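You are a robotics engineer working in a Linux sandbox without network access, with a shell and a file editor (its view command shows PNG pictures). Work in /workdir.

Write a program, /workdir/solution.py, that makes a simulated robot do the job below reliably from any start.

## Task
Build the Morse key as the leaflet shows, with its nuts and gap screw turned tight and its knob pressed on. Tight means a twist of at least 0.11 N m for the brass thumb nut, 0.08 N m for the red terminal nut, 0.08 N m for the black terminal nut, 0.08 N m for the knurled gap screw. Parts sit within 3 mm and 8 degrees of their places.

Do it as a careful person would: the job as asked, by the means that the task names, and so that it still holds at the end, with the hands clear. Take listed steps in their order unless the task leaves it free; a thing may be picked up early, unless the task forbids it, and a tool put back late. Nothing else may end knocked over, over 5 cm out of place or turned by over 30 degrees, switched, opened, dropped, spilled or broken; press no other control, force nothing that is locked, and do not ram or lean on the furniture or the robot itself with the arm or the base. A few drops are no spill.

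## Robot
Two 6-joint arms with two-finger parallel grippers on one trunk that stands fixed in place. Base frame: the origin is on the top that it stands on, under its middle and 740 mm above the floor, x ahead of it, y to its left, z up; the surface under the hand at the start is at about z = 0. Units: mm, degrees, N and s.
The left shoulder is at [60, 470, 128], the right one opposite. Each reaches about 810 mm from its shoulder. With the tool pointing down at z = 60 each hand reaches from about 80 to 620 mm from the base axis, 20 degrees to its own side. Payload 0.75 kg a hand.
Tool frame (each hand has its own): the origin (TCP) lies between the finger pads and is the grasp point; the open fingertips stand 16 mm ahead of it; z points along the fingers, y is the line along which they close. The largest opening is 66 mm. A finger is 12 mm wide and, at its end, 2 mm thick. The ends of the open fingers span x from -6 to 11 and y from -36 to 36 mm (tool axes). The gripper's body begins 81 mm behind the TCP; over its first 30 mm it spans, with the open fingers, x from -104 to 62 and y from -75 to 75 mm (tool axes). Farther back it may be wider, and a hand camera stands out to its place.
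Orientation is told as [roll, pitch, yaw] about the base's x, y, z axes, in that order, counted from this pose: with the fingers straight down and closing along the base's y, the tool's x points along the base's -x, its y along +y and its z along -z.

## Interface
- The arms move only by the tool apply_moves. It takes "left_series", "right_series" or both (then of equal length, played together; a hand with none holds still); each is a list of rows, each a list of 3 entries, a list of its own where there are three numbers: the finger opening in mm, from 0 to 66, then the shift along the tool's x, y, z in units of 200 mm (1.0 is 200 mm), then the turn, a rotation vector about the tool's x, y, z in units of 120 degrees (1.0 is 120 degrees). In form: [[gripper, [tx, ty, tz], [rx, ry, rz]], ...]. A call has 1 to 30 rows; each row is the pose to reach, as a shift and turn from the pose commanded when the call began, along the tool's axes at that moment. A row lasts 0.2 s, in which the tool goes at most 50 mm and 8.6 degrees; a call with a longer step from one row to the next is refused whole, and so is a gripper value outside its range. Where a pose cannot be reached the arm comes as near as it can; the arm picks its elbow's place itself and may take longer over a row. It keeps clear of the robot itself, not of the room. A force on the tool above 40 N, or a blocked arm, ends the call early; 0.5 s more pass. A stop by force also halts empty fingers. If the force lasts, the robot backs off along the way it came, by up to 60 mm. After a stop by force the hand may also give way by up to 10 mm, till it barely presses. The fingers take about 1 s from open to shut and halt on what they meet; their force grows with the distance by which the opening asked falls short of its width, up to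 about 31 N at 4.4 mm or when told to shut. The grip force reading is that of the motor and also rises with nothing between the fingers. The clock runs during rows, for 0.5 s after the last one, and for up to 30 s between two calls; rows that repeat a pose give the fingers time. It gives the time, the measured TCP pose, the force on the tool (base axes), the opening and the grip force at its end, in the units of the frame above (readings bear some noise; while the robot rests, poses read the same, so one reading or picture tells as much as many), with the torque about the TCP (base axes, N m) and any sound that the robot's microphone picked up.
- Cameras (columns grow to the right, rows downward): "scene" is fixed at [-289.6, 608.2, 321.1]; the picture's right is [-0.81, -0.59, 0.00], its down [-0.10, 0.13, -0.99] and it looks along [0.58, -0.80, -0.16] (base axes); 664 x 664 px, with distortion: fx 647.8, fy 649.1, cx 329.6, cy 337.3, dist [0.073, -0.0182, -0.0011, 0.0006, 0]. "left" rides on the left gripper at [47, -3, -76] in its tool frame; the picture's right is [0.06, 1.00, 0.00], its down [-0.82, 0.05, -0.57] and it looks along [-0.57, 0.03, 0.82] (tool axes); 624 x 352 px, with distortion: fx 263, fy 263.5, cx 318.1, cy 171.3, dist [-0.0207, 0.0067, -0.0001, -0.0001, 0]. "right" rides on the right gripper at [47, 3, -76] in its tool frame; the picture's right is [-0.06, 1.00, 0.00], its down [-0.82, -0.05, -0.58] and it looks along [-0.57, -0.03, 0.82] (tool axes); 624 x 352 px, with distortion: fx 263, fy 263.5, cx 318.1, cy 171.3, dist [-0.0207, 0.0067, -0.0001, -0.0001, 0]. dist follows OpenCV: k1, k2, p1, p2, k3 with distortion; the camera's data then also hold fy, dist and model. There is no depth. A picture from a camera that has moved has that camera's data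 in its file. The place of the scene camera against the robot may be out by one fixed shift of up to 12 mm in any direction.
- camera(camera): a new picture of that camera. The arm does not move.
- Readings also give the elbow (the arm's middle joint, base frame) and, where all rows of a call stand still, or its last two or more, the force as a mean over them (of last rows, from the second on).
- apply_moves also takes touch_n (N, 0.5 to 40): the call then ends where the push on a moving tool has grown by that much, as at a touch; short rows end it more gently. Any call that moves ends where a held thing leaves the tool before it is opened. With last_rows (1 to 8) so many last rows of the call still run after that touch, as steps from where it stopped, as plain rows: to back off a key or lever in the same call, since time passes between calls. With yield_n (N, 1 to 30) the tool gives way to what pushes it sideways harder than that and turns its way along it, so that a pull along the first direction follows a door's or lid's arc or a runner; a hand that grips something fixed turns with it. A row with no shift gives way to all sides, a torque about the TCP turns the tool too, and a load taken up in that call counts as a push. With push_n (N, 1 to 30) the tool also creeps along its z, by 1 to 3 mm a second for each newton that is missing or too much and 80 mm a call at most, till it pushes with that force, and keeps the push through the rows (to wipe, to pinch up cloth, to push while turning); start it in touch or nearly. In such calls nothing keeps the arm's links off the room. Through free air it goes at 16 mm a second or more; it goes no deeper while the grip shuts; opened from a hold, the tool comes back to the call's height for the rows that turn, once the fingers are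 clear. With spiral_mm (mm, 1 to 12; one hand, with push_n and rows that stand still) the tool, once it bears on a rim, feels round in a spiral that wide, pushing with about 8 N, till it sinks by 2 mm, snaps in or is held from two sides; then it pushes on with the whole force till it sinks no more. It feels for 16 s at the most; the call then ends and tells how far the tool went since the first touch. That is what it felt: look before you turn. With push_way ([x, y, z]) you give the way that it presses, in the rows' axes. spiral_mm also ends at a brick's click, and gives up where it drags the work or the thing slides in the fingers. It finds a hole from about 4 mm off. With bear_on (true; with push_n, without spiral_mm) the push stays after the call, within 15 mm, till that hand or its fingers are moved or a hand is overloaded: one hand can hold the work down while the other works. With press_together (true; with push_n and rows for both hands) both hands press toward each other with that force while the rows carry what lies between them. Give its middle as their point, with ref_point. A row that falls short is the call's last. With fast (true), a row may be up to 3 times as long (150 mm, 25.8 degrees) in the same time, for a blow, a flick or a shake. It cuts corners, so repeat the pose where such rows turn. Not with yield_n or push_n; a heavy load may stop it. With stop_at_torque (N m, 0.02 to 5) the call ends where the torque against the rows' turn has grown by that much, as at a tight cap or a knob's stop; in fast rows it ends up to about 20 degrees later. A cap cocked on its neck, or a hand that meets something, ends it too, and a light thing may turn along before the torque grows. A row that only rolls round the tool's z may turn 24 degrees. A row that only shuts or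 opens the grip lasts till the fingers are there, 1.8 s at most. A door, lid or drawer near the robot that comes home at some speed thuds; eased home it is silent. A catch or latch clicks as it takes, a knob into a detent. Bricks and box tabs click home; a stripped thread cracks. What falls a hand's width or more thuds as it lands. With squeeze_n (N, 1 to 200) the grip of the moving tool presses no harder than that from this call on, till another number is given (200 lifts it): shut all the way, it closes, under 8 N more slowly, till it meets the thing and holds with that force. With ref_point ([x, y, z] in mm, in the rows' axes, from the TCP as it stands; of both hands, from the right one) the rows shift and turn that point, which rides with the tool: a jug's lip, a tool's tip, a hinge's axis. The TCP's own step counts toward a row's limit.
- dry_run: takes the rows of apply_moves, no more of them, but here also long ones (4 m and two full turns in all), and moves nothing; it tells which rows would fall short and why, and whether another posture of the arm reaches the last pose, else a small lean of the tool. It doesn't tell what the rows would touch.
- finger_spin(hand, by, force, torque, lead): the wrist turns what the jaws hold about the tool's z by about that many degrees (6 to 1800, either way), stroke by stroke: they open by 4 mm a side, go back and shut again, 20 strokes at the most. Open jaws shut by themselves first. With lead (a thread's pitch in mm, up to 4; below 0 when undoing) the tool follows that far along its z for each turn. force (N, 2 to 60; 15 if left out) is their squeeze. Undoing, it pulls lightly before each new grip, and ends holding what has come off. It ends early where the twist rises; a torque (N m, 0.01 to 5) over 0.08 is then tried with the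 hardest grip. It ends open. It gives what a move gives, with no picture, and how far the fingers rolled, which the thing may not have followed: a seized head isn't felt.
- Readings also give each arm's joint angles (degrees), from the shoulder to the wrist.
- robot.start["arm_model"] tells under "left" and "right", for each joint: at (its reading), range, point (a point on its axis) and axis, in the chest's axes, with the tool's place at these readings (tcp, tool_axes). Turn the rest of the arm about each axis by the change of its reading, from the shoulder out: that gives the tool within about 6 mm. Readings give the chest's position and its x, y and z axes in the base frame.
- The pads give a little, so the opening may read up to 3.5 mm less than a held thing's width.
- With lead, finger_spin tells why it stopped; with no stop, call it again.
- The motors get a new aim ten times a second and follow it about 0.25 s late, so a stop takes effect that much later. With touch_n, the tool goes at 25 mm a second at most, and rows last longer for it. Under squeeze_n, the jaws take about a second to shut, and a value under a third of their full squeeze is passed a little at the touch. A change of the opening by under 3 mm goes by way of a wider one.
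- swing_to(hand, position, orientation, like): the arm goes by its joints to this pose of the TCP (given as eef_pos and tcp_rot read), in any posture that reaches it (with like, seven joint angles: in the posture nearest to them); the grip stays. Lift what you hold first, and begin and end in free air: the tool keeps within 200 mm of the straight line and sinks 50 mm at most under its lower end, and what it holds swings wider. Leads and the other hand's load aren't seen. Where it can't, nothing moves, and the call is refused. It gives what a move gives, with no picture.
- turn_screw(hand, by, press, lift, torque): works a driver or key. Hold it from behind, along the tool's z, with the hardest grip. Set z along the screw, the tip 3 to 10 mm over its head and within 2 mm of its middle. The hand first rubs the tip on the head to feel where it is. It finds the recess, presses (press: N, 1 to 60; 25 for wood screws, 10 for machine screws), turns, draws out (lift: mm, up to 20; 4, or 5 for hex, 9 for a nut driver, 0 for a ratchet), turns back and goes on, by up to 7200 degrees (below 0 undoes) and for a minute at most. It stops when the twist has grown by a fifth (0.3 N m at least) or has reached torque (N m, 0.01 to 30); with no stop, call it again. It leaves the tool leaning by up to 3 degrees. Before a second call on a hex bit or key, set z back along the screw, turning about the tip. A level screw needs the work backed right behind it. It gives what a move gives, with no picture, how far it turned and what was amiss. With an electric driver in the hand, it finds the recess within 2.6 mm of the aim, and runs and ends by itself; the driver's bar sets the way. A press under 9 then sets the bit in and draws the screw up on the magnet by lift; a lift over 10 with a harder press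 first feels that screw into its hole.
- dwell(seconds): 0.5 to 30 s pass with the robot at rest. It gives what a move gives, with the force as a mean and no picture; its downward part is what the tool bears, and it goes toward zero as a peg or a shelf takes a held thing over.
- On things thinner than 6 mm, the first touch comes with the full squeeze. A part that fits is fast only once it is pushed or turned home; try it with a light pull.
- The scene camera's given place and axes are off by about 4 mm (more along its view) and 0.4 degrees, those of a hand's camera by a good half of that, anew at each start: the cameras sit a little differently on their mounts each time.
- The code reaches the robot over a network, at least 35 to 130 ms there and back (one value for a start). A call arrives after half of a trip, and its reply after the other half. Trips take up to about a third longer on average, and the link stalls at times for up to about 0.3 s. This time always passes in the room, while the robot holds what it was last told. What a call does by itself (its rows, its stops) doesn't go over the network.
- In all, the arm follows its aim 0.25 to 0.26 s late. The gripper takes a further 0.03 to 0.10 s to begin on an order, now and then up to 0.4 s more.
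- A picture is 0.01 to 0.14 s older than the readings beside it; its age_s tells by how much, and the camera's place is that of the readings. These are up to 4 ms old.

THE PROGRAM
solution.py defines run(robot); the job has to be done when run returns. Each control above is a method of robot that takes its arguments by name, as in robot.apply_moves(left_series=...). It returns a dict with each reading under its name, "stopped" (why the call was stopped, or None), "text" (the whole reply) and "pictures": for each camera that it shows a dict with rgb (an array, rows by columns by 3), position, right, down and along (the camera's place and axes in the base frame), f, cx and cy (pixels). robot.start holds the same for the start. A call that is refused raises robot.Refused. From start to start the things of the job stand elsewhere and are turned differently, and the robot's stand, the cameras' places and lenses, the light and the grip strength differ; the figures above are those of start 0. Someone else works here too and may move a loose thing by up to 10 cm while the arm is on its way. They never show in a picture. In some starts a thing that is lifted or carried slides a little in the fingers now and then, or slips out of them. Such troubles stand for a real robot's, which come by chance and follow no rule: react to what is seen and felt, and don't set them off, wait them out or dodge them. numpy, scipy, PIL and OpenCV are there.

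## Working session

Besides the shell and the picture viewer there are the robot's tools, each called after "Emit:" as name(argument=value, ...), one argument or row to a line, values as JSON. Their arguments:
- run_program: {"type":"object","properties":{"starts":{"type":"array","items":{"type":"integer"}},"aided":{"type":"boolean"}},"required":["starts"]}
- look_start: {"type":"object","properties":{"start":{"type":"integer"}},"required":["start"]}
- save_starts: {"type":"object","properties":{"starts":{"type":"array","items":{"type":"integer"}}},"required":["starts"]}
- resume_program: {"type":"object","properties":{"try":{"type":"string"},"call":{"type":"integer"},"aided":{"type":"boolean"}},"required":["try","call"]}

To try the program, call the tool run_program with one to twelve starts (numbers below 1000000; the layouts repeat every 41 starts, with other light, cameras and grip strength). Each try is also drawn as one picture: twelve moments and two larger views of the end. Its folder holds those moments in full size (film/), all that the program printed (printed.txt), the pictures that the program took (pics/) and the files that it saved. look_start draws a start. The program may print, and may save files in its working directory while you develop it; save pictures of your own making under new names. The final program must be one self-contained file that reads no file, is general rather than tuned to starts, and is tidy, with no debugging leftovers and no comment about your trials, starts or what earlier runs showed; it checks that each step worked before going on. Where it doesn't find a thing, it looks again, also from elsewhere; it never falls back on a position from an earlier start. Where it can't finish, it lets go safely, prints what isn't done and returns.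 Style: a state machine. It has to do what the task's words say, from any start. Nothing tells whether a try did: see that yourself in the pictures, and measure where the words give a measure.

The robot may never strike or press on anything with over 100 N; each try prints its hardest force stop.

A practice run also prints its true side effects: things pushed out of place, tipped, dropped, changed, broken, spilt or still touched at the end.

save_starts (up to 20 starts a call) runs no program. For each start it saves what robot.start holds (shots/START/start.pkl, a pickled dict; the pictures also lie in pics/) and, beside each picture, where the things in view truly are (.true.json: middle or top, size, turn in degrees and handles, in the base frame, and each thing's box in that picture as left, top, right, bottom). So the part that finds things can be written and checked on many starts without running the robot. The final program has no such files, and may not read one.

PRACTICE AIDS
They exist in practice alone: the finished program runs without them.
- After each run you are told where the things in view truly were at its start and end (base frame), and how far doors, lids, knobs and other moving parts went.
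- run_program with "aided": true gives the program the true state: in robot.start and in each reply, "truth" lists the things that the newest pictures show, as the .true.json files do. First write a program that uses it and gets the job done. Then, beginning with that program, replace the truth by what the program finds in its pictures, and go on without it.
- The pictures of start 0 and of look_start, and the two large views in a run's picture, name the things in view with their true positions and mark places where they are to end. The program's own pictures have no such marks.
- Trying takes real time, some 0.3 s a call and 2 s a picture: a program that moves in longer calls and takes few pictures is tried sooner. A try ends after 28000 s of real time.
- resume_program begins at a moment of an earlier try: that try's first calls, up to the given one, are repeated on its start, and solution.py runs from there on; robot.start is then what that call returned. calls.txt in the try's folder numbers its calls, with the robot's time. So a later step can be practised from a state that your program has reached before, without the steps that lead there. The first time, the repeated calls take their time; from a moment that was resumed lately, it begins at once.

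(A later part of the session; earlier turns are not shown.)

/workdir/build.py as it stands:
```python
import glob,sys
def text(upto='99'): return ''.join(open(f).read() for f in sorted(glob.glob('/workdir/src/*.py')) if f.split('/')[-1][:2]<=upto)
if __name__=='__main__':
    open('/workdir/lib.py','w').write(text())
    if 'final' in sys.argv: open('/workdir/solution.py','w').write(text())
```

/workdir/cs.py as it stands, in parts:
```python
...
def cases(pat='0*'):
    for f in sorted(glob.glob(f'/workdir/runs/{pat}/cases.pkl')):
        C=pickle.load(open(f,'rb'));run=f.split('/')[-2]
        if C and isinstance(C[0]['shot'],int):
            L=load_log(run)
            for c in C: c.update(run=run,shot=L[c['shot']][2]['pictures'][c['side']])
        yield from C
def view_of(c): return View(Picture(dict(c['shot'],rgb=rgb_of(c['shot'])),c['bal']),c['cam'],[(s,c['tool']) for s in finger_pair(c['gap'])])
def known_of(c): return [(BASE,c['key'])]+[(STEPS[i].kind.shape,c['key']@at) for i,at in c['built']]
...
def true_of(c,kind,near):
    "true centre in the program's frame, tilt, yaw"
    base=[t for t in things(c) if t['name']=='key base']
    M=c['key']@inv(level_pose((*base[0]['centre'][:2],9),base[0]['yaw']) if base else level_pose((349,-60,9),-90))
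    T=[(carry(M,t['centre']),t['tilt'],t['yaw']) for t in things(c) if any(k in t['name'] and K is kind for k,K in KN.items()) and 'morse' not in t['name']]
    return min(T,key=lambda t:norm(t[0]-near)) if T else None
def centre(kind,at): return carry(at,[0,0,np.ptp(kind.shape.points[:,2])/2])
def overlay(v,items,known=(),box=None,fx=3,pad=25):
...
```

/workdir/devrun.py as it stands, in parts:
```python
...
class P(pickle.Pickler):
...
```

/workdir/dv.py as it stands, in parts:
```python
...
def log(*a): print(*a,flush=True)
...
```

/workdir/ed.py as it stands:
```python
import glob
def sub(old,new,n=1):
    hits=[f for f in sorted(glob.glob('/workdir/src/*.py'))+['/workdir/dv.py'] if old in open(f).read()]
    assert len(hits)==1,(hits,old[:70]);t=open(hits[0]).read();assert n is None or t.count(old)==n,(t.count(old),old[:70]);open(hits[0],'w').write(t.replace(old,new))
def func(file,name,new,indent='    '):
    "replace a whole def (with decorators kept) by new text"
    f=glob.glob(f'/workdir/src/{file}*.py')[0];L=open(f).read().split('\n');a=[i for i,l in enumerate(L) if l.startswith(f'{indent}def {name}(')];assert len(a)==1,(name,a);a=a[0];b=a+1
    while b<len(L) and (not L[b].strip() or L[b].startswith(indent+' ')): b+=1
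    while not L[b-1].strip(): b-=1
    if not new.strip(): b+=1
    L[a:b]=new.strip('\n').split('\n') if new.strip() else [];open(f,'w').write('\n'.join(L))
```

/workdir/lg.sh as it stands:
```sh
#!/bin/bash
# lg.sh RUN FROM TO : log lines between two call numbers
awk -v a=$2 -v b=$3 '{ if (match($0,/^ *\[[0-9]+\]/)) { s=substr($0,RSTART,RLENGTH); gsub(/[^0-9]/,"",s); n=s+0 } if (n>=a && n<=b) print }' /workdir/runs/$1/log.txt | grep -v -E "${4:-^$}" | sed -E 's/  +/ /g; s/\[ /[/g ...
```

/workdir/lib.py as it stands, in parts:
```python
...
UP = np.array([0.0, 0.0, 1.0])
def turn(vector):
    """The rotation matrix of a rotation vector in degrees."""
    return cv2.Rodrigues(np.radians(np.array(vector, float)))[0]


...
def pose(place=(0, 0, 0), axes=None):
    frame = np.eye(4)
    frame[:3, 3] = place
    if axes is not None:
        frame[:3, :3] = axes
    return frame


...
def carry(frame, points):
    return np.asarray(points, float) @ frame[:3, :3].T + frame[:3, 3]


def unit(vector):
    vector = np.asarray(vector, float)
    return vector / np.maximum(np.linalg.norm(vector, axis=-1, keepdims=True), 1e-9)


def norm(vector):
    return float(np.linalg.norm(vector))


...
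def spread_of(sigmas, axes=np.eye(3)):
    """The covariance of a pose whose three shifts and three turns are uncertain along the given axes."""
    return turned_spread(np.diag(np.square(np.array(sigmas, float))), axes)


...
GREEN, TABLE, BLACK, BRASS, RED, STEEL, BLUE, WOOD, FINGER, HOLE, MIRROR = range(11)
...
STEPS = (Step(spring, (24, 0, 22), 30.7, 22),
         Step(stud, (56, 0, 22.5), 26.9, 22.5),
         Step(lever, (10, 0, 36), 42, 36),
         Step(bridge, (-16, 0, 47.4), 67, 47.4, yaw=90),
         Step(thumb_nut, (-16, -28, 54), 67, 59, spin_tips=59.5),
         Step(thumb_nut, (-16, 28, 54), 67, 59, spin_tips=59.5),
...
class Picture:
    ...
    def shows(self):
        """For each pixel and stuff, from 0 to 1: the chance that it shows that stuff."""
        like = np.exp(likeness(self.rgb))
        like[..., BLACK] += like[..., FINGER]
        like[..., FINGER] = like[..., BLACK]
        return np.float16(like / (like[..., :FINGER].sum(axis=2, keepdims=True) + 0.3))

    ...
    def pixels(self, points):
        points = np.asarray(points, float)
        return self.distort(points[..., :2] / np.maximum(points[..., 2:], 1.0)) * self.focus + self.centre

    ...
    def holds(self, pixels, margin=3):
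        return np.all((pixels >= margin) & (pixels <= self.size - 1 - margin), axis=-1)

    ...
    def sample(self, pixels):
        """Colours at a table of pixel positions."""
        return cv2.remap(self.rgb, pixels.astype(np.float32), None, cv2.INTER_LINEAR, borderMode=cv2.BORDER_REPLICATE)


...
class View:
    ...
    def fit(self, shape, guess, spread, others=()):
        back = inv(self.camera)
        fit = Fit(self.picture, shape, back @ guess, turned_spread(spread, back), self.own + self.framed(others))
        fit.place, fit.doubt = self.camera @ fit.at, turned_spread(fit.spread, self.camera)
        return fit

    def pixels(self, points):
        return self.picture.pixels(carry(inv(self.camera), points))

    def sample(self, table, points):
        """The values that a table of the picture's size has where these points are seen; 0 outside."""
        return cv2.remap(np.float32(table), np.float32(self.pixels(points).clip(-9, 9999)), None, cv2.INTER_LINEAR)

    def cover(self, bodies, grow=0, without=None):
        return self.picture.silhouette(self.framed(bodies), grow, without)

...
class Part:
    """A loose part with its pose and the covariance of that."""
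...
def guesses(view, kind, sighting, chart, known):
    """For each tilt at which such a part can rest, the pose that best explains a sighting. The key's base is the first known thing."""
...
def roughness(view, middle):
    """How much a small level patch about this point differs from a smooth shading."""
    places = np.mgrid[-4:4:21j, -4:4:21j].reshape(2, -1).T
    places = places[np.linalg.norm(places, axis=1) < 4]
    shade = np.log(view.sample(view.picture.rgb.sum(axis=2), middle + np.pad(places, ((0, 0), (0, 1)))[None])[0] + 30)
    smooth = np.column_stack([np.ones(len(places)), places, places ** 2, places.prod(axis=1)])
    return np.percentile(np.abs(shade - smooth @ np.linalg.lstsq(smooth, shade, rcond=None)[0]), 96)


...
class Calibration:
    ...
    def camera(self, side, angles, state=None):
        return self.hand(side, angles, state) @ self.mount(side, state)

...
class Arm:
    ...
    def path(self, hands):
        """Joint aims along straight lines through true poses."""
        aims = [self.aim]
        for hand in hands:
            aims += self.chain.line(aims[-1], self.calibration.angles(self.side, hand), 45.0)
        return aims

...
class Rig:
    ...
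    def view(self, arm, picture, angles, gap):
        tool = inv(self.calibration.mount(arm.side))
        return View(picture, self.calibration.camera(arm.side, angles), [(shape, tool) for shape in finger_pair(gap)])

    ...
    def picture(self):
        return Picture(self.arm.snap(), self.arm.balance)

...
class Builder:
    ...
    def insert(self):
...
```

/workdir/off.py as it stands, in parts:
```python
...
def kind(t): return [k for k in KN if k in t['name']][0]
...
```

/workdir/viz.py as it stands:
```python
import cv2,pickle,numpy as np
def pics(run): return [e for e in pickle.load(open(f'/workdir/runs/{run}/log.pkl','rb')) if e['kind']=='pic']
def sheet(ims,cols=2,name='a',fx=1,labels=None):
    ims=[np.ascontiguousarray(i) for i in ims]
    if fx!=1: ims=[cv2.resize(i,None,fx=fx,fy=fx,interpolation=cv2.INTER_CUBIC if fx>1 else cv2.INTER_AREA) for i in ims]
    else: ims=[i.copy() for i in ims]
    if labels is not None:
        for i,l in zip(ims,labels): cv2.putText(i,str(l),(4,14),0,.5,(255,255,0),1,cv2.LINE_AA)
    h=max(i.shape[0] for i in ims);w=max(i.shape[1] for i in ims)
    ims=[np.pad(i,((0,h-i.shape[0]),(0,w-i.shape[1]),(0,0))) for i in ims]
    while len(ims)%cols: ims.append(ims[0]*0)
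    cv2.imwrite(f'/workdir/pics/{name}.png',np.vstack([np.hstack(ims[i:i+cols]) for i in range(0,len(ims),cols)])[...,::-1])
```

View /workdir/pics/a.png

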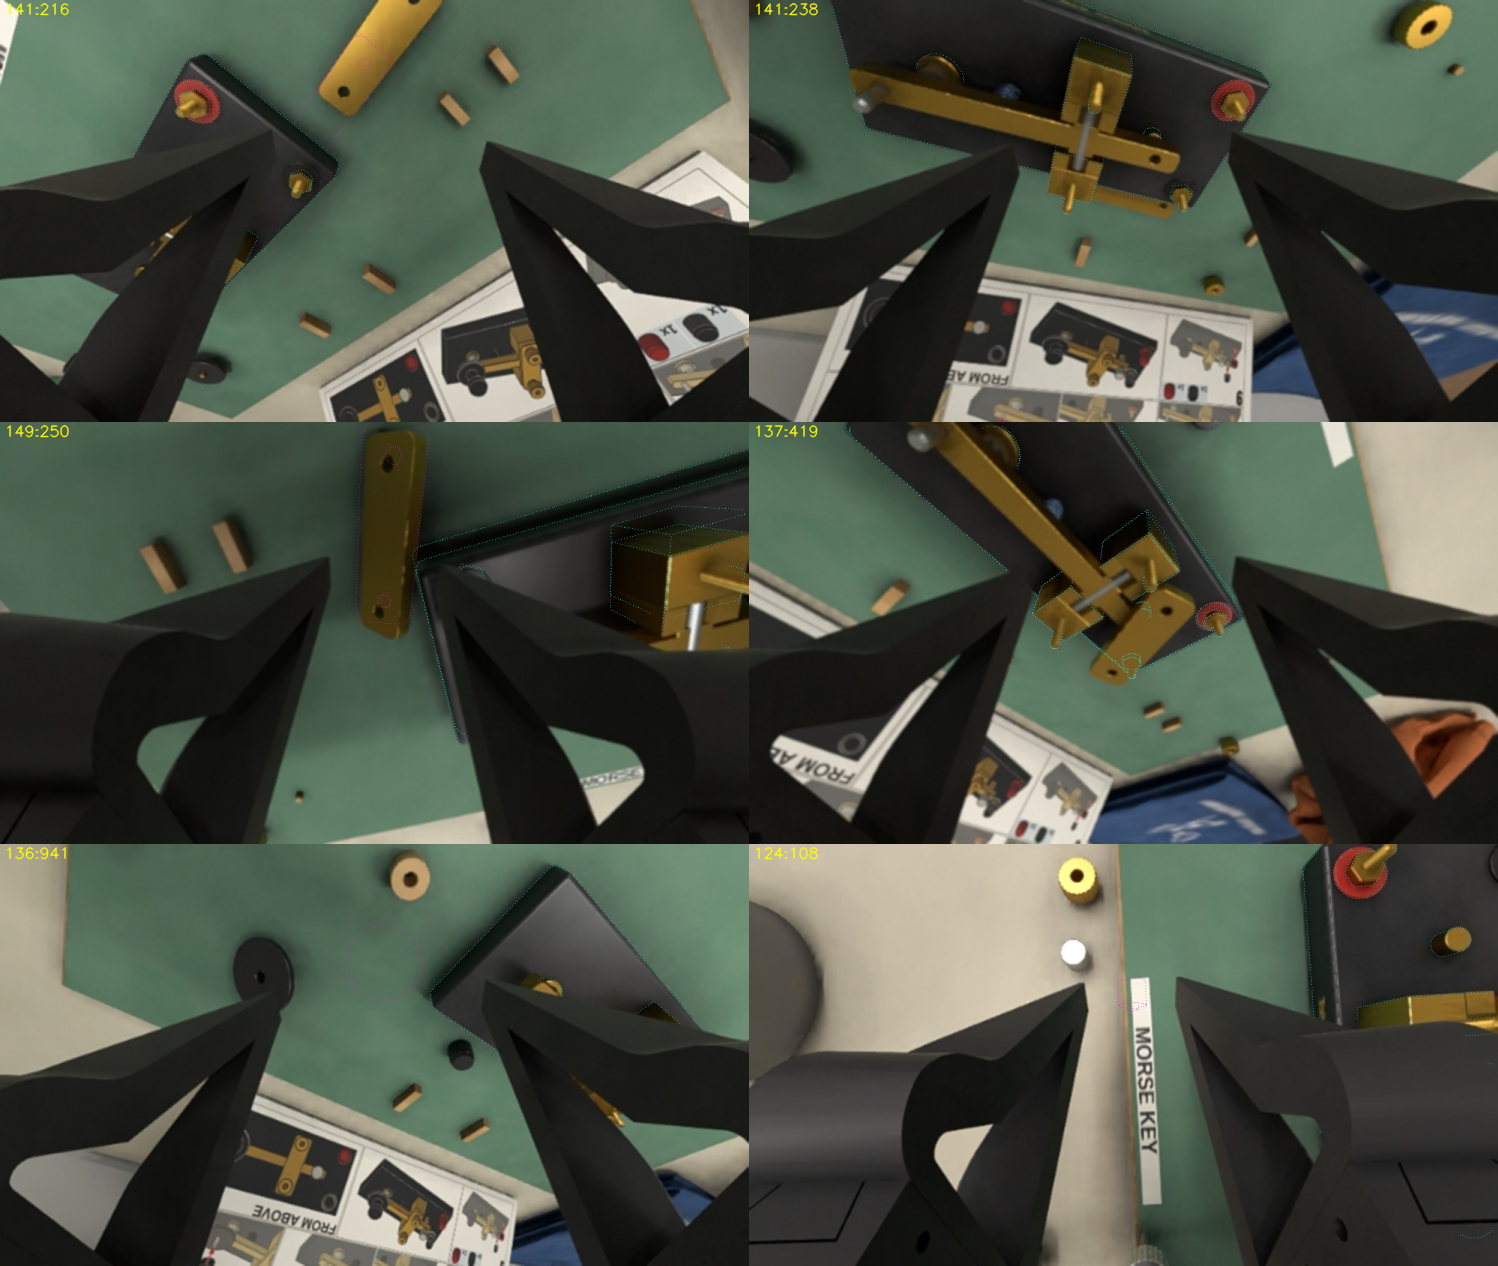

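```bash
cd /workdir; W=140 N=62 ./lg.sh 031_start136 80 300 'base q|push|settle|bear|sightings|identify gap|SEEK|stud: the|stud: not'
```

```text
 [81] identify contact stud s8 c [219.6 -18.2 15.5] tilt 90 head 1 true [548, -70, 6] z0 -2.0 tilt 90 yaw -62.0
[81] t=123 contact stud: GRASP
 plan right yaw 1 lean 24 grip 66 open 29 cost 3.3 joints [62. 39. 72. 21. 79. 56.] 0.4s
 [83] seen s2 q0.08 c [219.4 -18.2 15.6] tilt 90 true [548, -70, 6] z0 -2.0 tilt 90 yaw -62.0
 RECONSIDERED tilt 90 -> 90 head 179 s16
[84] t=130 contact stud: GRASP
 plan left yaw 179 lean 24 grip 66 open 29 cost 3.2 joints [-81. 34. 82. 25. 61. 87.] 0.4s
 [88] seen s8 q0.16 c [218.8 -15.6 15.1] tilt 90 true [548, -70, 6] z0 -2.0 tilt 90 yaw -62.0
 [90] seen s8 q0.14 c [219. -15.7 14.9] tilt 90 true [548, -70, 6] z0 -2.0 tilt 90 yaw -62.0
 [98] shut gap 0.0
 [103] identify contact stud s7 c [219.1 -114.7 15.5] tilt 90 head -0 true [548, -70, 6] z0 -2.0 tilt 90 yaw -62.0
[103] t=166 contact stud: GRASP
 plan right yaw -0 lean 24 grip 66 open 29 cost 3.2 joints [55. 25. 98. 21. 70. 48.] 0.4s
 [105] seen s2 q0.08 c [219.1 -114.6 15.4] tilt 90 true [548, -70, 6] z0 -2.0 tilt 90 yaw -62.0
 RECONSIDERED tilt 90 -> 90 head 180 s14
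[106] t=174 contact stud: GRASP
 plan right yaw 180 lean 36 grip 54 open 29 cost 4.8 joints [85. 17. 118. -47. 51. -61.] 0.4s
 [109] seen s-3 q0.03 c [219.1 -111.9 15.4] tilt 90 true [548, -70, 6] z0 -2.0 tilt 90 yaw -62.0
 [111] seen s4 q0.09 c [218.3 -112. 15.3] tilt 90 true [548, -70, 6] z0 -2.0 tilt 90 yaw -62.0
 [119] shut gap 0.0
 [123] identify contact stud s2 c [389.3 -153.4 15.3] tilt 90 head -34 true [548, -70, 6] z0 -2.0 tilt 90 yaw -62.0
 [125] identify contact stud s4 c [569.1 -243.7 6.8] tilt 90 head -80 true [548, -70, 6] z0 -2.0 tilt 90 yaw -62.0
 [125] identify contact stud s-7 c [531.8 -247.6 14. ] tilt 90 head -87 true [548, -70, 6] z0 -2.0 tilt 90 yaw -62.0
[125] t=206 contact stud: SURVEY
[155] t=234 contact stud: CHART
 [157] identify contact stud s7 c [219.1 -113.9 15.5] tilt 90 head 179 true [548, -70, 6] z0 -2.0 tilt 90 yaw -62.0
[157] t=249 contact stud: GRASP
 plan right yaw -1 lean 30 grip 60 open 22 cost 4.3 joints [81. 15. 117. -40. 49. 110.] 0.4s
 [159] seen s-3 q0.04 c [218.9 -113.9 15.1] tilt 90 true [548, -70, 6] z0 -2.0 tilt 90 yaw -62.0
 [161] seen s-1 q0.06 c [218.8 -114. 14.9] tilt 90 true [548, -70, 6] z0 -2.0 tilt 90 yaw -62.0
 [166] shut gap 0.0
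 [170] identify contact stud s5 c [219.2 -18.9 15.5] tilt 90 head -179 true [548, -70, 6] z0 -2.0 tilt 90 yaw -62.0
 [170] identify contact stud s8 c [218.8 -46.9 15.3] tilt 90 head 32 true [548, -70, 6] z0 -2.0 tilt 90 yaw -62.0
 [170] identify contact stud s5 c [219.3 -19.1 15.6] tilt 90 head 178 true [548, -70, 6] z0 -2.0 tilt 90 yaw -62.0
 [172] identify contact stud s7 c [220.5 -112.3 15.7] tilt 90 head 91 true [548, -70, 6] z0 -2.0 tilt 90 yaw -62.0
[172] t=275 contact stud: GRASP
 plan right yaw -89 lean 30 grip 60 open 29 cost 2.0 joints [71. 34. 83. -9. 89. 164.] 0.3s
 [174] seen s3 q0.08 c [220.3 -112.1 15.4] tilt 90 true [548, -70, 6] z0 -2.0 tilt 90 yaw -62.0
 [176] seen s-1 q0.05 c [220.4 -112. 15.2] tilt 90 true [548, -70, 6] z0 -2.0 tilt 90 yaw -62.0
 [183] shut gap 0.0
 [187] identify contact stud s8 c [545.1 -71.8 5.8] tilt 90 head 28 true [548, -70, 6] z0 -2.0 tilt 90 yaw -62.0
[187] t=301 contact stud: GRASP
 plan right yaw -152 lean 12 grip 102 open 22 cost 4.8 joints [41. 55. 41. -2. 70. -165.] 0.5s
 [190] seen s15 q0.20 c [545.9 -70.9 4.9] tilt 90 true [548, -70, 6] z0 -2.0 tilt 90 yaw -62.0
 [192] seen s21 q0.23 c [546. -71. 4.8] tilt 90 true [548, -70, 6] z0 -2.0 tilt 90 yaw -62.0
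 [200] shut gap 11.7
 [201] seen s10 q0.16 c [546.5 -71.5 5.4] tilt 90 true [548, -71, 7] z0 -1.0 tilt 90 yaw -63.0
 [201] seen s20 q0.26 c [545.6 -71.9 5.9] tilt 91 true [548, -71, 7] z0 -1.0 tilt 90 yaw -63.0
[202] t=323 contact stud: SET_DOWN
 set down at [262. -8. 15.5] tilt 90 lean 13 cost 1.1 [64. 43. 63. 7. 82. 34.]
 [215] identify contact stud s12 c [256.2 -12. 15.1] tilt 90 head -148 true [258, -12, 15] z0 7.0 tilt 90 yaw 120.0
[215] t=343 contact stud: GRASP
 plan left yaw -148 lean 24 grip 66 open 29 cost 3.8 joints [-76. 45. 63. 21. 80. 66.] 0.3s
 [218] seen s5 q0.12 c [255.4 -12.7 15.8] tilt 90 true [258, -12, 15] z0 7.0 tilt 90 yaw 120.0
 RECONSIDERED tilt 90 -> 90 head 30 s14
[219] t=356 contact stud: GRASP
 plan left yaw 30 lean 24 grip 66 open 29 cost 2.7 joints [-57. 40. 73. -27. 70. -79.] 0.3s
 [222] seen s10 q0.17 c [256.4 -10.8 15.4] tilt 90 true [258, -12, 15] z0 7.0 tilt 90 yaw 120.0
 [224] seen s9 q0.16 c [256.4 -10.8 15.4] tilt 90 true [258, -12, 15] z0 7.0 tilt 90 yaw 120.0
 [230] shut gap 11.9
 [231] seen s7 q0.18 c [256.3 -10.5 15.6] tilt 90 true [258, -12, 15] z0 7.0 tilt 90 yaw 121.0
 [231] seen s8 q0.20 c [256.5 -10.4 16.4] tilt 87 true [258, -12, 15] z0 7.0 tilt 90 yaw 121.0
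```

```bash
cd /workdir; W=140 N=36 ./lg.sh 031_start137 140 330 'base q|push|settle|bear|sightings|identify gap|SEEK|stud: the|stud: not|GRASP'
```

```text
[140] t=225 contact stud: INSERT
 ## heard: thud
 TOSSED at [283. -26. 140.]
[142] t=228 contact stud: RECOVER
 [143] shut gap 0.0
contact stud: it has left the fingers
 [147] identify contact stud s6 c [275.3 -77.2 15.4] tilt 90 head -116 true [289, -25, 16] z0 9.0 tilt 0 yaw -66.0
 plan right yaw 64 lean 30 grip 60 open 22 cost 2.0 joints [60. 14. 119. 5. 20. -10.] 0.4s
 [149] seen s-2 q0.04 c [275. -77.1 15.5] tilt 90 true [289, -25, 16] z0 9.0 tilt 0 yaw -66.0
 [151] seen s-1 q0.06 c [275.2 -77.2 15.7] tilt 90 true [289, -25, 16] z0 9.0 tilt 0 yaw -66.0
 [158] shut gap 17.2
 [162] identify contact stud s5 c [276.6 -74.2 15.5] tilt 90 head -83 true [289, -25, 16] z0 9.0 tilt 0 yaw -66.0
 plan right yaw -83 lean 24 grip 66 open 22 cost 4.3 joints [53. 19. 109. 25. 40. 116.] 0.4s
 [164] seen s-0 q0.06 c [276.1 -74.5 15.8] tilt 90 true [289, -25, 16] z0 9.0 tilt 0 yaw -66.0
 RECONSIDERED tilt 90 -> 90 head -1 s7
 plan right yaw -1 lean 6 grip 84 open 29 cost 1.0 joints [59. 29. 88. 3. 69. 57.] 0.4s
 [167] seen s2 q0.07 c [276.3 -75.2 15.5] tilt 90 true [289, -25, 16] z0 9.0 tilt 0 yaw -66.0
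 [169] seen s5 q0.10 c [276.4 -75.2 15.6] tilt 90 true [289, -25, 16] z0 9.0 tilt 0 yaw -66.0
 [175] shut gap 16.4
 [179] identify contact stud s6 c [274.8 -75.1 15.5] tilt 90 head -147 true [289, -25, 16] z0 9.0 tilt 0 yaw -66.0
 plan right yaw -147 lean 24 grip 66 open 29 cost 1.4 joints [68. 17. 112. -27. 36. -127.] 0.3s
 [181] seen s3 q0.09 c [274.7 -74.8 15.4] tilt 90 true [289, -25, 16] z0 9.0 tilt 0 yaw -66.0
 [183] seen s5 q0.10 c [275.1 -74.3 15.1] tilt 90 true [289, -25, 16] z0 9.0 tilt 0 yaw -66.0
 RECONSIDERED tilt 90 -> 90 head 9 s9
 plan right yaw 9 lean 0 grip 90 open 29 cost 2.3 joints [61. 28. 90. -2. 65. 52.] 0.3s
 [187] seen s3 q0.09 c [276.7 -73.9 15.6] tilt 90 true [289, -25, 16] z0 9.0 tilt 0 yaw -66.0
 [189] seen s1 q0.07 c [276.9 -73.9 15.7] tilt 90 true [289, -25, 16] z0 9.0 tilt 0 yaw -66.0
 [198] shut gap 16.4
 [202] identify contact stud s4 c [275.3 -68.9 15.4] tilt 90 head -155 true [289, -25, 16] z0 9.0 tilt 0 yaw -66.0
 plan right yaw -155 lean 24 grip 66 open 29 cost 1.7 joints [70. 19. 109. -30. 40. -115.] 0.3s
 [204] seen s1 q0.07 c [274.9 -69.9 16.1] tilt 90 true [289, -25, 16] z0 9.0 tilt 0 yaw -66.0
 [206] seen s3 q0.10 c [275.1 -70.1 16. ] tilt 90 true [289, -25, 16] z0 9.0 tilt 0 yaw -66.0
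 [212] shut gap 16.9
 [216] identify contact stud s5 c [274.4 -66.4 15.5] tilt 90 head 58 true [289, -25, 16] z0 9.0 tilt 0 yaw -66.0
 plan left yaw 52 lean 28 grip 66 open 22 cost 8.4 joints [-64. 35. 83. -20. 37. -104.] 0.4s
 [219] seen s3 q0.10 c [274.5 -66.4 15.5] tilt 90 true [289, -25, 16] z0 9.0 tilt 0 yaw -66.0
```

```bash
cd /workdir; export OMP_NUM_THREADS=1 OPENBLAS_NUM_THREADS=1; cat > t15.py <<'EOF'
from cs import *
import viz,sys
ims=[];lab=[];last=None
for c in cases('03*'):
    K=STEPS[c['step']].kind
    if K not in(stud,gap_screw) or c['held'] or c['state'] not in('SEEK','GRASP'): continue
    t=true_of(c,K,c['hand'][:3,3])
    if t is None or not 45<t[1]<135 or norm((t[0]-c['hand'][:3,3])[:2])>90: continue
    v=view_of(c);p=v.pixels(t[0]);d=norm(t[0]-v.camera[:3,3]);r=(14 if K is stud else 26)*263/d
    if not v.picture.holds(p,r): continue
    ims.append(cv2.resize(overlay(v,[],box=[*(p-r),*(p+r)],fx=4),(140,140)));lab.append(f"{c['run'][9:]}:{c['n']} {d:.0f}")
print(len(ims));viz.sheet(ims[:70],10,labels=lab[:70])
EOF
python3 t15.py
```

```text
35
```

View /workdir/pics/a.png

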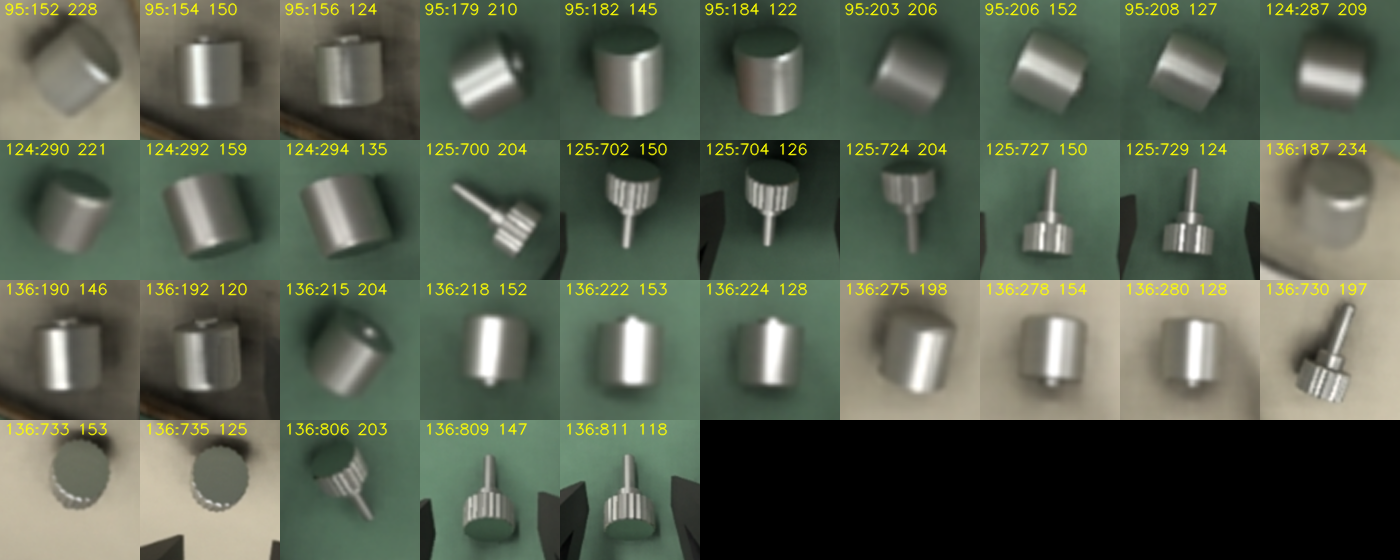

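```bash
cd /workdir; export OMP_NUM_THREADS=1 OPENBLAS_NUM_THREADS=1; cat > /tmp/e4.py <<'EOF'
import sys;sys.path.insert(0,'/workdir')
from ed import *
func('38','belief','''
def stain(view, part):
    """How much of the side of a lying steel part shows colours that steel doesn't."""
    axis, radius = part.at[:3, 2], part.kind.size[0] / 2
    across = unit(np.cross(axis, view.camera[:3, 3] - part.middle))
    angles, lengths = np.meshgrid(np.radians(np.linspace(-45, 45, 9)), np.linspace(-4, 3.5, 9))
    side = np.multiply.outer(radius * np.sin(angles), across) + np.multiply.outer(radius * np.cos(angles), np.cross(across, axis))
    others = view.picture.shows[..., [GREEN, BLACK, BRASS, RED, WOOD, BLUE]].sum(axis=2)
    return view.sample(others, part.middle + side + np.multiply.outer(lengths, axis)).mean()


def belief(view, part):
    """How well a view bears out the way in which a part rests. Most parts stand upright; a stud is smooth only underneath."""
    against = 2 * (part.tilt > 45)
    if part.kind.stuff == STEEL and 45 < part.tilt < 135:
        against += 40 * max(stain(view, part) - 0.1, 0)
    if part.kind is stud:
        rough = roughness(view, part.middle + 5.5 * UP) - 0.07 * (130 / norm(part.middle - view.camera[:3, 3])) ** 2
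        against += np.clip(300 * (rough if part.tilt > 135 else -rough), 0, 12)
    return part.score - against
''','')
EOF
python3 /tmp/e4.py; python3 build.py; cat > t16.py <<'EOF'
"stain of logged lying-steel fits, true and ghost; quality of flat parts"
from cs import *
import collections
out=collections.defaultdict(list)
for c in cases('03*'):
    K=STEPS[c['step']].kind
    if c['held'] or c['state'] not in('SEEK','GRASP') or not c['fits']: continue
    at=c['fits'][0][2];p=Part(K,at,None,c['fits'][0][3]);t=true_of(c,K,p.middle)
    if K.stuff==STEEL and 45<p.tilt<135:
        v=view_of(c);ok=t is not None and norm(centre(K,at)-t[0])<8
        out[K.name,ok].append(f"{p.score:.0f}:{100*stain(v,p):.0f}")
    elif K.stand:
        v=view_of(c);f=v.fit(*p.body,spread_of([.3]*6),known_of(c));ok=t is not None and norm(centre(K,at)-t[0])<8 and t[1]<15
        out[K.name,ok].append(f"{f.score:.0f}:{100*f.quality:.0f}")
for k in sorted(out): print(*k,' '.join(out[k]))
EOF
python3 t16.py | cut -c1-700
```

```text
bridge False -34:7 12:38 11:35 8:31 12:32 -4:24 8:32 5:28 -4:25 8:32 11:32 -1:26 2:27
bridge True 75:67 65:59 91:79 101:77 83:76 86:71 78:73 89:72 75:66 78:56 83:75 93:73 87:78 94:74 74:69 76:63 81:74 91:72 74:71 78:67 83:74 92:72 86:77 99:76 93:76 100:71 52:55 67:57 54:60 61:57 54:56 63:56 49:56 60:56 52:54 66:56 64:60 61:55 72:68 77:64
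contact stud False 2:20 14:13 4:19 15:12 0:22 7:12 7:11 9:10 2:11 11:12 0:31 14:12 0:24 3:13 7:53 9:22 -4:57 -2:30 4:8 1:9 6:12 13:11 8:9 6:10 2:20 8:13 -4:36 1:7 6:9 1:22 7:13 10:21 16:9 13:10 10:96 7:99 9:7 12:14 9:16 11:21 4:21 11:11 6:7 13:12 13:10 -1:38 9:11 2:23 8:16 8:20 2:32 -3:34 4:22 -3:99 -1:92 3:100 -1:100 -2:99 -1:100 -0:61 2:89 5:95 3:86 5:92 3:100 1:100 1:95 3:97 3:84 -1:97 -0:51 2:63 4:25 6:29 4:11 10:17 3:7 1:6 12:8 14:6 14:12 14:17 0:3 -1:1
contact stud True 19:2 19:3 11:10 13:3 15:3 21:6 5:16 10:20 9:28 11:1 9:1
finger disc False -18:14 4:34 -6:26 -11:20 -19:13 2:32 -6:25 -13:18
finger disc True 8:37 37:57 27:54 41:62 41:66 46:65 25:52 41:62 27:54 43:64 13:42 29:53 20:48 42:63 27:54 43:63
gap screw False 10:29 9:32
gap screw True 10:8 10:14 18:1 13:4 6:9 7:6 12:22 11:21
lever True 60:52 62:49 69:55 90:51 50:47 35:39 33:41 38:40 97:58 88:52 35:42 28:37 63:53 62:49 76:58 74:54 74:57 73:53 82:61 87:58 84:54 80:49 79:60 81:56 87:67 93:64 83:61 88:57 75:61 86:60 80:61 82:56 81:58 119:57 65:54 66:50
```

```bash
cd /workdir; export OMP_NUM_THREADS=1 OPENBLAS_NUM_THREADS=1; cat > t15.py <<'EOF'
from cs import *
import viz,sys
ims=[];lab=[]
for c in cases('03*'):
    K=STEPS[c['step']].kind
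    if K is not stud or c['held'] or c['state'] not in('SEEK','GRASP') or not c['fits']: continue
    p=Part(K,c['fits'][0][2],None,c['fits'][0][3]);t=true_of(c,K,p.middle)
    if not 45<p.tilt<135 or p.score<7 or (t is not None and norm(p.middle-t[0])<8): continue
    v=view_of(c);q=v.pixels(p.middle);d=norm(p.middle-v.camera[:3,3]);r=18*263/d
    if not v.picture.holds(q,r): continue
    ims.append(cv2.resize(overlay(v,[(*p.body,(255,0,255))],box=[*(q-r),*(q+r)],fx=3),(170,170)));lab.append(f"{c['run'][9:]}:{c['n']} {p.score:.0f}")
print(len(ims));viz.sheet(ims[:24],8,labels=lab[:24])
EOF
python3 t15.py
```

```text
30
```

View /workdir/pics/a.png

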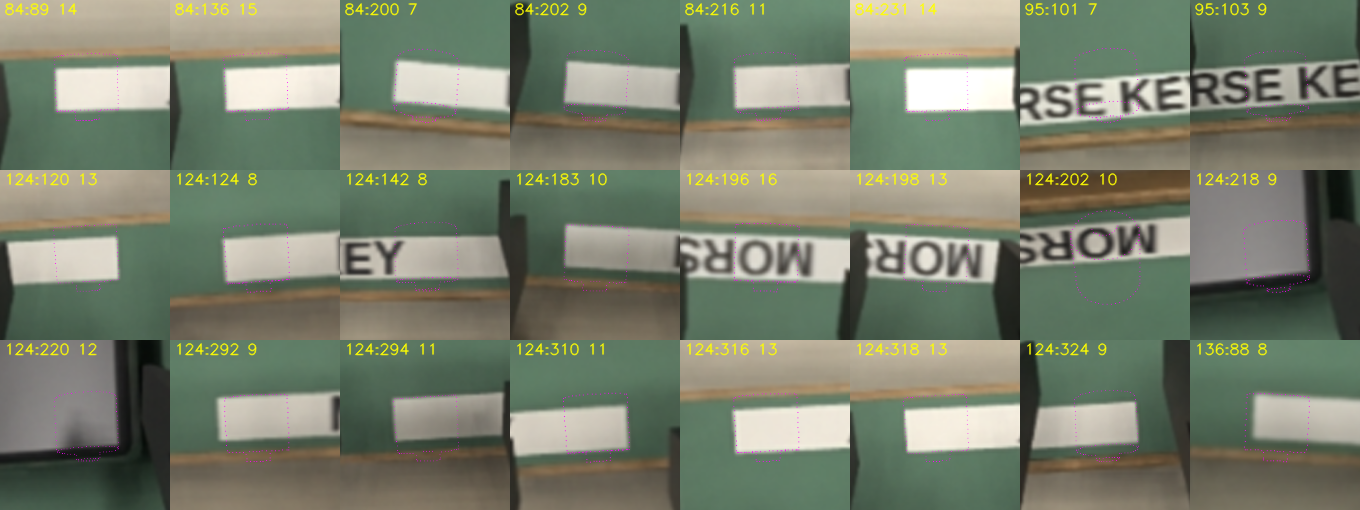

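```bash
cd /workdir; export OMP_NUM_THREADS=1 OPENBLAS_NUM_THREADS=1; cat > /tmp/e5.py <<'EOF'
import sys;sys.path.insert(0,'/workdir')
from ed import *
func('38','stain','''
def flank(view, part):
    """For the side of a lying steel part: how much of it shows foreign colours, and how streaked it is along its axis."""
    axis, radius = part.at[:3, 2], part.kind.size[0] / 2
    across = unit(np.cross(axis, view.camera[:3, 3] - part.middle))
    angles, lengths = np.meshgrid(np.radians(np.linspace(-45, 45, 15)), np.linspace(-3.5, 3, 9))
    side = part.middle + np.dstack([radius * np.sin(angles), radius * np.cos(angles), lengths]) @ [across, np.cross(across, axis), axis]
    foreign = view.sample(view.picture.shows[..., [GREEN, BLACK, BRASS, RED, WOOD, BLUE]].sum(axis=2), side)
    shade = view.shade(side)
    return foreign.mean(), shade.mean(axis=0).std() - shade.std(axis=0).mean()
''','')
sub('''        against += 40 * max(stain(view, part) - 0.1, 0)
''','''        foreign, streaks = flank(view, part)
        against += 30 * max(foreign - 0.3, 0) + np.clip(200 * (0.06 - streaks), 0, 14)
''')
sub('''    shade = np.log(view.sample(view.picture.rgb.sum(axis=2), middle + np.pad(places, ((0, 0), (0, 1)))[None])[0] + 30)
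''','''    shade = view.shade(middle + np.pad(places, ((0, 0), (0, 1)))[None])[0]
''')
sub('''    def cover(self, bodies''','''    def shade(self, points):
        """The log brightness at a table of points."""
        return np.log(self.picture.sample(self.pixels(points).clip(-9, 9999)).sum(axis=2) + 30)

    def cover(self, bodies''')
EOF
python3 /tmp/e5.py; python3 build.py; sed -i 's/{100\*stain(v,p):.0f}/{100*flank(v,p)[1]:.0f}/; s/elif K.stand:/elif 0:/' t16.py;  python3 t16.py | cut -c1-700; python3 - <<'EOF'
from cs import *
# true lying parts, fitted from truth
out=[]
for c in cases('03*'):
    K=STEPS[c['step']].kind
    if K not in(stud,gap_screw) or c['held'] or c['state'] not in('SEEK','GRASP'): continue
    t=true_of(c,K,c['hand'][:3,3])
    if t is None or norm((t[0]-c['hand'][:3,3])[:2])>90 or c['run']<'031' and t[1]<45: continue
    v=view_of(c)
    if not v.picture.holds(v.pixels(t[0]),20): continue
    at=pose(axes=turn([0,t[1],0]));P=carry(at,K.shape.points);fl=min((0,9,31.5),key=lambda f:abs(f-(t[0][2]-np.ptp(P[:,2])/2)))
    lib.floor_under=lambda *a:(fl,1.5)
    spot=np.append(t[0][:2],fl+(K.level if t[1]<45 else np.ptp(P[:,2])/2))
    g=list(guesses(v,K,pose(spot),None,known_of(c)))
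    out.append(f"{c['run'][9:]}:{c['n']} {K.name[:1]}{t[1]} "+'/'.join(f'{belief(v,p):.0f}' for p in g)+f' k{100*flank(v,g[1])[1]:.0f}')
print(' | '.join(out))
EOF
```

```text
contact stud False 2:-26 14:-14 4:-24 15:-14 0:-27 7:-11 7:-9 9:-7 2:-10 11:-10 0:-24 14:-14 0:-25 3:-13 7:-17 9:0 -4:1 -2:26 4:-4 1:-1 6:-12 13:-5 8:-3 6:-4 2:-17 8:-12 -4:28 1:-2 6:-1 1:-27 7:-16 10:-23 16:-7 13:-10 10:-1 7:-3 9:2 12:-4 9:-20 11:-21 4:-27 11:-6 6:3 13:-13 13:-6 -1:-29 9:-7 2:-27 8:-12 8:-19 2:-10 -3:-17 4:1 -3:-0 -1:-2 3:1 -1:2 -2:1 -1:4 -0:14 2:-10 5:-9 3:8 5:3 3:-6 1:-2 1:-5 3:-3 3:-5 -1:-2 -0:11 2:-1 4:16 6:19 4:-12 10:-20 3:-4 1:-1 12:-7 14:-4 14:-14 14:-21 0:-0 -1:0
contact stud True 19:30 19:15 11:31 13:19 15:36 21:27 5:41 10:40 9:37 11:29 9:30
gap screw False 10:23 9:20
gap screw True 10:6 10:1 18:16 13:21 6:-0 7:-1 12:14 11:15
108:521 g180 6/-11/14 k-6 | 108:524 g180 3/5/17 k14 | 108:526 g180 -4/-10/23 k-1 | 108:529 g180 5/-9/17 k-8 | 108:531 g180 -0/6/19 k8 | 108:533 g180 -2/-12/23 k-3 | 108:536 g180 6/-10/17 k-13 | 108:538 g180 4/-7/23 k-13 | 108:541 g180 2/2/13 k7 | 108:545 g180 4/-5/11 k-5 | 108:547 g180 -5/5/19 k11 | 83:80 c180 2/3/4 k9 | 83:83 c180 -1/-12/7 k2 | 83:85 c180 -8/-22/1 k-2 | 95:152 c90 6/7/-0 k4 | 95:154 c90 0/17/-14 k30 | 95:156 c90 -0/17/-14 k15 | 95:179 c90 -0/8/-12 k36 | 95:182 c90 6/8/-8 k30 | 95:184 c90 5/11/-9 k20 | 95:203 c90 4/-1/-9 k31 | 95:206 c90 3/10/-11 k27 | 95:208 c90 1/8/-13 k23 | 124:105 c180 1/0/4 k8 | 124:108 c180 -4/-15/4 k1 | 124:112 c180 6/-16/-8 k-24 | 124:114 c180 5/-10/-10 k-9 | 124:118 c180 -4/-12/6 k2 | 124:120 c180 -3/-3/5 k7 | 124:124 c180 -0/-9/2 k1 | 124:126 c180 -3/-8/3 k3 | 124:154 c180 5/-7/3 k1 | 124:157 c180 2/-33/-12 k-5 | 124:162 c180 5/-10/3 k-0 | 124:164 c180 1/-13/4 k-5 | 124:174 c180 1/-4/5 k4 | 124:177 c180 -4/-5/5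 k7 | 124:181 c180 6/-12/-9 k-7 | 124:183 c180 3/-19/-11 k-29 | 124:196 c180 -3/-8/6 k3 | 124:198 c180 -4/-14/4 k1 | 124:259 c180 1/-1/5 k4 | 124:261 c180 -4/-13/5 k2 | 124:263 c180 -5/-19/1 k-4 | 124:287 c90 2/0/-12 k51 | 124:290 c90 4/4/-5 k11 | 124:292 c90 3/7/-12 k38 | 124:294 c90 2/3/-14 k40 | 125:85 c0 10/-10/-4 k-1 | 125:87 c0 21/-1/15 k1 | 125:89 c0 18/-7/4 k-7 | 125:625 g0 17/-6/3 k0 | 125:627 g0 21/-6/-0 k2 | 125:629 g0 22/2/-2 k6 | 125:677 g180 1/-13/15 k3 | 125:679 g180 -3/4/29 k10 | 125:681 g180 -9/5/41 k6 | 125:700 g73 -5/-18/-8 k-6 | 125:702 g73 -8/-12/4 k-1 | 125:704 g73 -10/-11/7 k-3 | 125:724 g90 -3/-11/1 k15 | 125:727 g90 -6/-8/0 k19 | 125:729 g90 -9/-6/-5 k21 | 136:187 c90 4/-2/-11 k0 | 136:190 c90 -1/14/-13 k36 | 136:192 c90 -0/19/-16 k27 | 136:215 c90 3/12/-11 k27 | 136:218 c90 -0/12/-15 k40 | 136:222 c90 -1/9/-17 k40 | 136:224 c90 -4/8/-19 k37 | 136:243 c180 4/6/3 k16 | 136:246 c180 1/-17/6 k-5 | 136:250 c180 -6/-7/2 k22 | 136:252 c180 4/-19/6 k0 | 136:275 c90 2/9/-12 k28 | 136:278 c90 1/12/-13 k30 | 136:280 c90 -4/15/-16 k33 | 136:302 c0 18/-1/5 k1 | 136:305 c0 25/-7/12 k-1 | 136:307 c0 30/-5/16 k-7 | 136:685 g0 17/-7/5 k0 | 136:687 g0 22/-12/1 k-2 | 136:689 g0 21/-9/-3 k-0 | 136:706 g180 5/-6/12 k1 | 136:708 g180 -4/-10/17 k-2 | 136:710 g180 -8/-9/19 k-6 | 136:730 g72 -3/5/-6 k7 | 136:733 g72 -5/7/1 k6 | 136:735 g72 -12/-2/-8 k2 | 136:779 g180 -2/-6/22 k-2 | 136:782 g180 -5/1/14 k-1 | 136:784 g180 -6/0/15 k0 | 136:806 g73 -5/-23/-0 k-8 | 136:809 g73 -7/-4/2 k-5 | 136:811 g73 -12/1/2 k-10 | 137:103 c0 19/-5/6 k0 | 137:105 c0 26/-4/13 k-1 | 137:107 c0 27/-6/14 k-4 | 137:127 c0 19/-3/5 k1 | 137:131 c0 18/4/5 k5 | 137:133 c0 17/3/4 k5 | 137:147 c0 16/-4/3 k1 | 137:149 c0 9/-14/-5 k22 | 137:151 c0 12/-1/-1 k8 | 137:162 c0 13/-1/-0 k2 | 137:164 c0 25/-5/13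 k-1 | 137:167 c0 24/1/11 k3 | 137:169 c0 22/4/8 k29 | 137:179 c0 14/0/5 k3 | 137:181 c0 22/-6/10 k-1 | 137:183 c0 29/-6/16 k-2 | 137:187 c0 16/-16/2 k-12 | 137:189 c0 -8/-42/2 k0 | 137:202 c0 14/-0/0 k2 | 137:204 c0 24/-6/11 k-1 | 137:206 c0 28/-5/16 k-2 | 137:216 c0 15/-0/1 k2 | 137:219 c0 13/-5/-1 k1 | 137:221 c0 19/-6/5 k-0 | 137:225 c0 25/-5/12 k-1 | 137:227 c0 31/2/17 k2 | 137:260 c0 14/-3/5 k1 | 137:268 c0 19/-8/6 k-2 | 137:270 c0 3/-1/-9 k2 | 137:308 c0 17/1/5 k2 | 137:310 c0 17/-6/4 k-2 | 137:312 c0 20/-5/6 k-0 | 141:79 c0 20/-3/6 k-0 | 141:81 c0 -99/-135/-113 k-9 | 141:86 c0 20/-6/7 k-1 | 141:88 c0 25/9/12 k6 | 141:90 c0 25/1/11 k3 | 141:110 c0 20/-3/10 k1 | 141:114 c0 20/-0/9 k3 | 141:116 c0 13/-12/-1 k-3 | 149:85 c0 16/-8/6 k-1 | 149:87 c0 18/7/5 k24 | 149:89 c0 2/-23/-12 k-2 | 149:111 c0 18/-3/7 k1 | 149:114 c0 17/5/3 k6 | 149:116 c0 18/-17/3 k-3 | 149:135 c0 22/-4/8 k-1 | 149:137 c0 19/-0/8 k2 | 149:140 c0 27/1/21 k3 | 149:142 c0 28/6/14 k6
```

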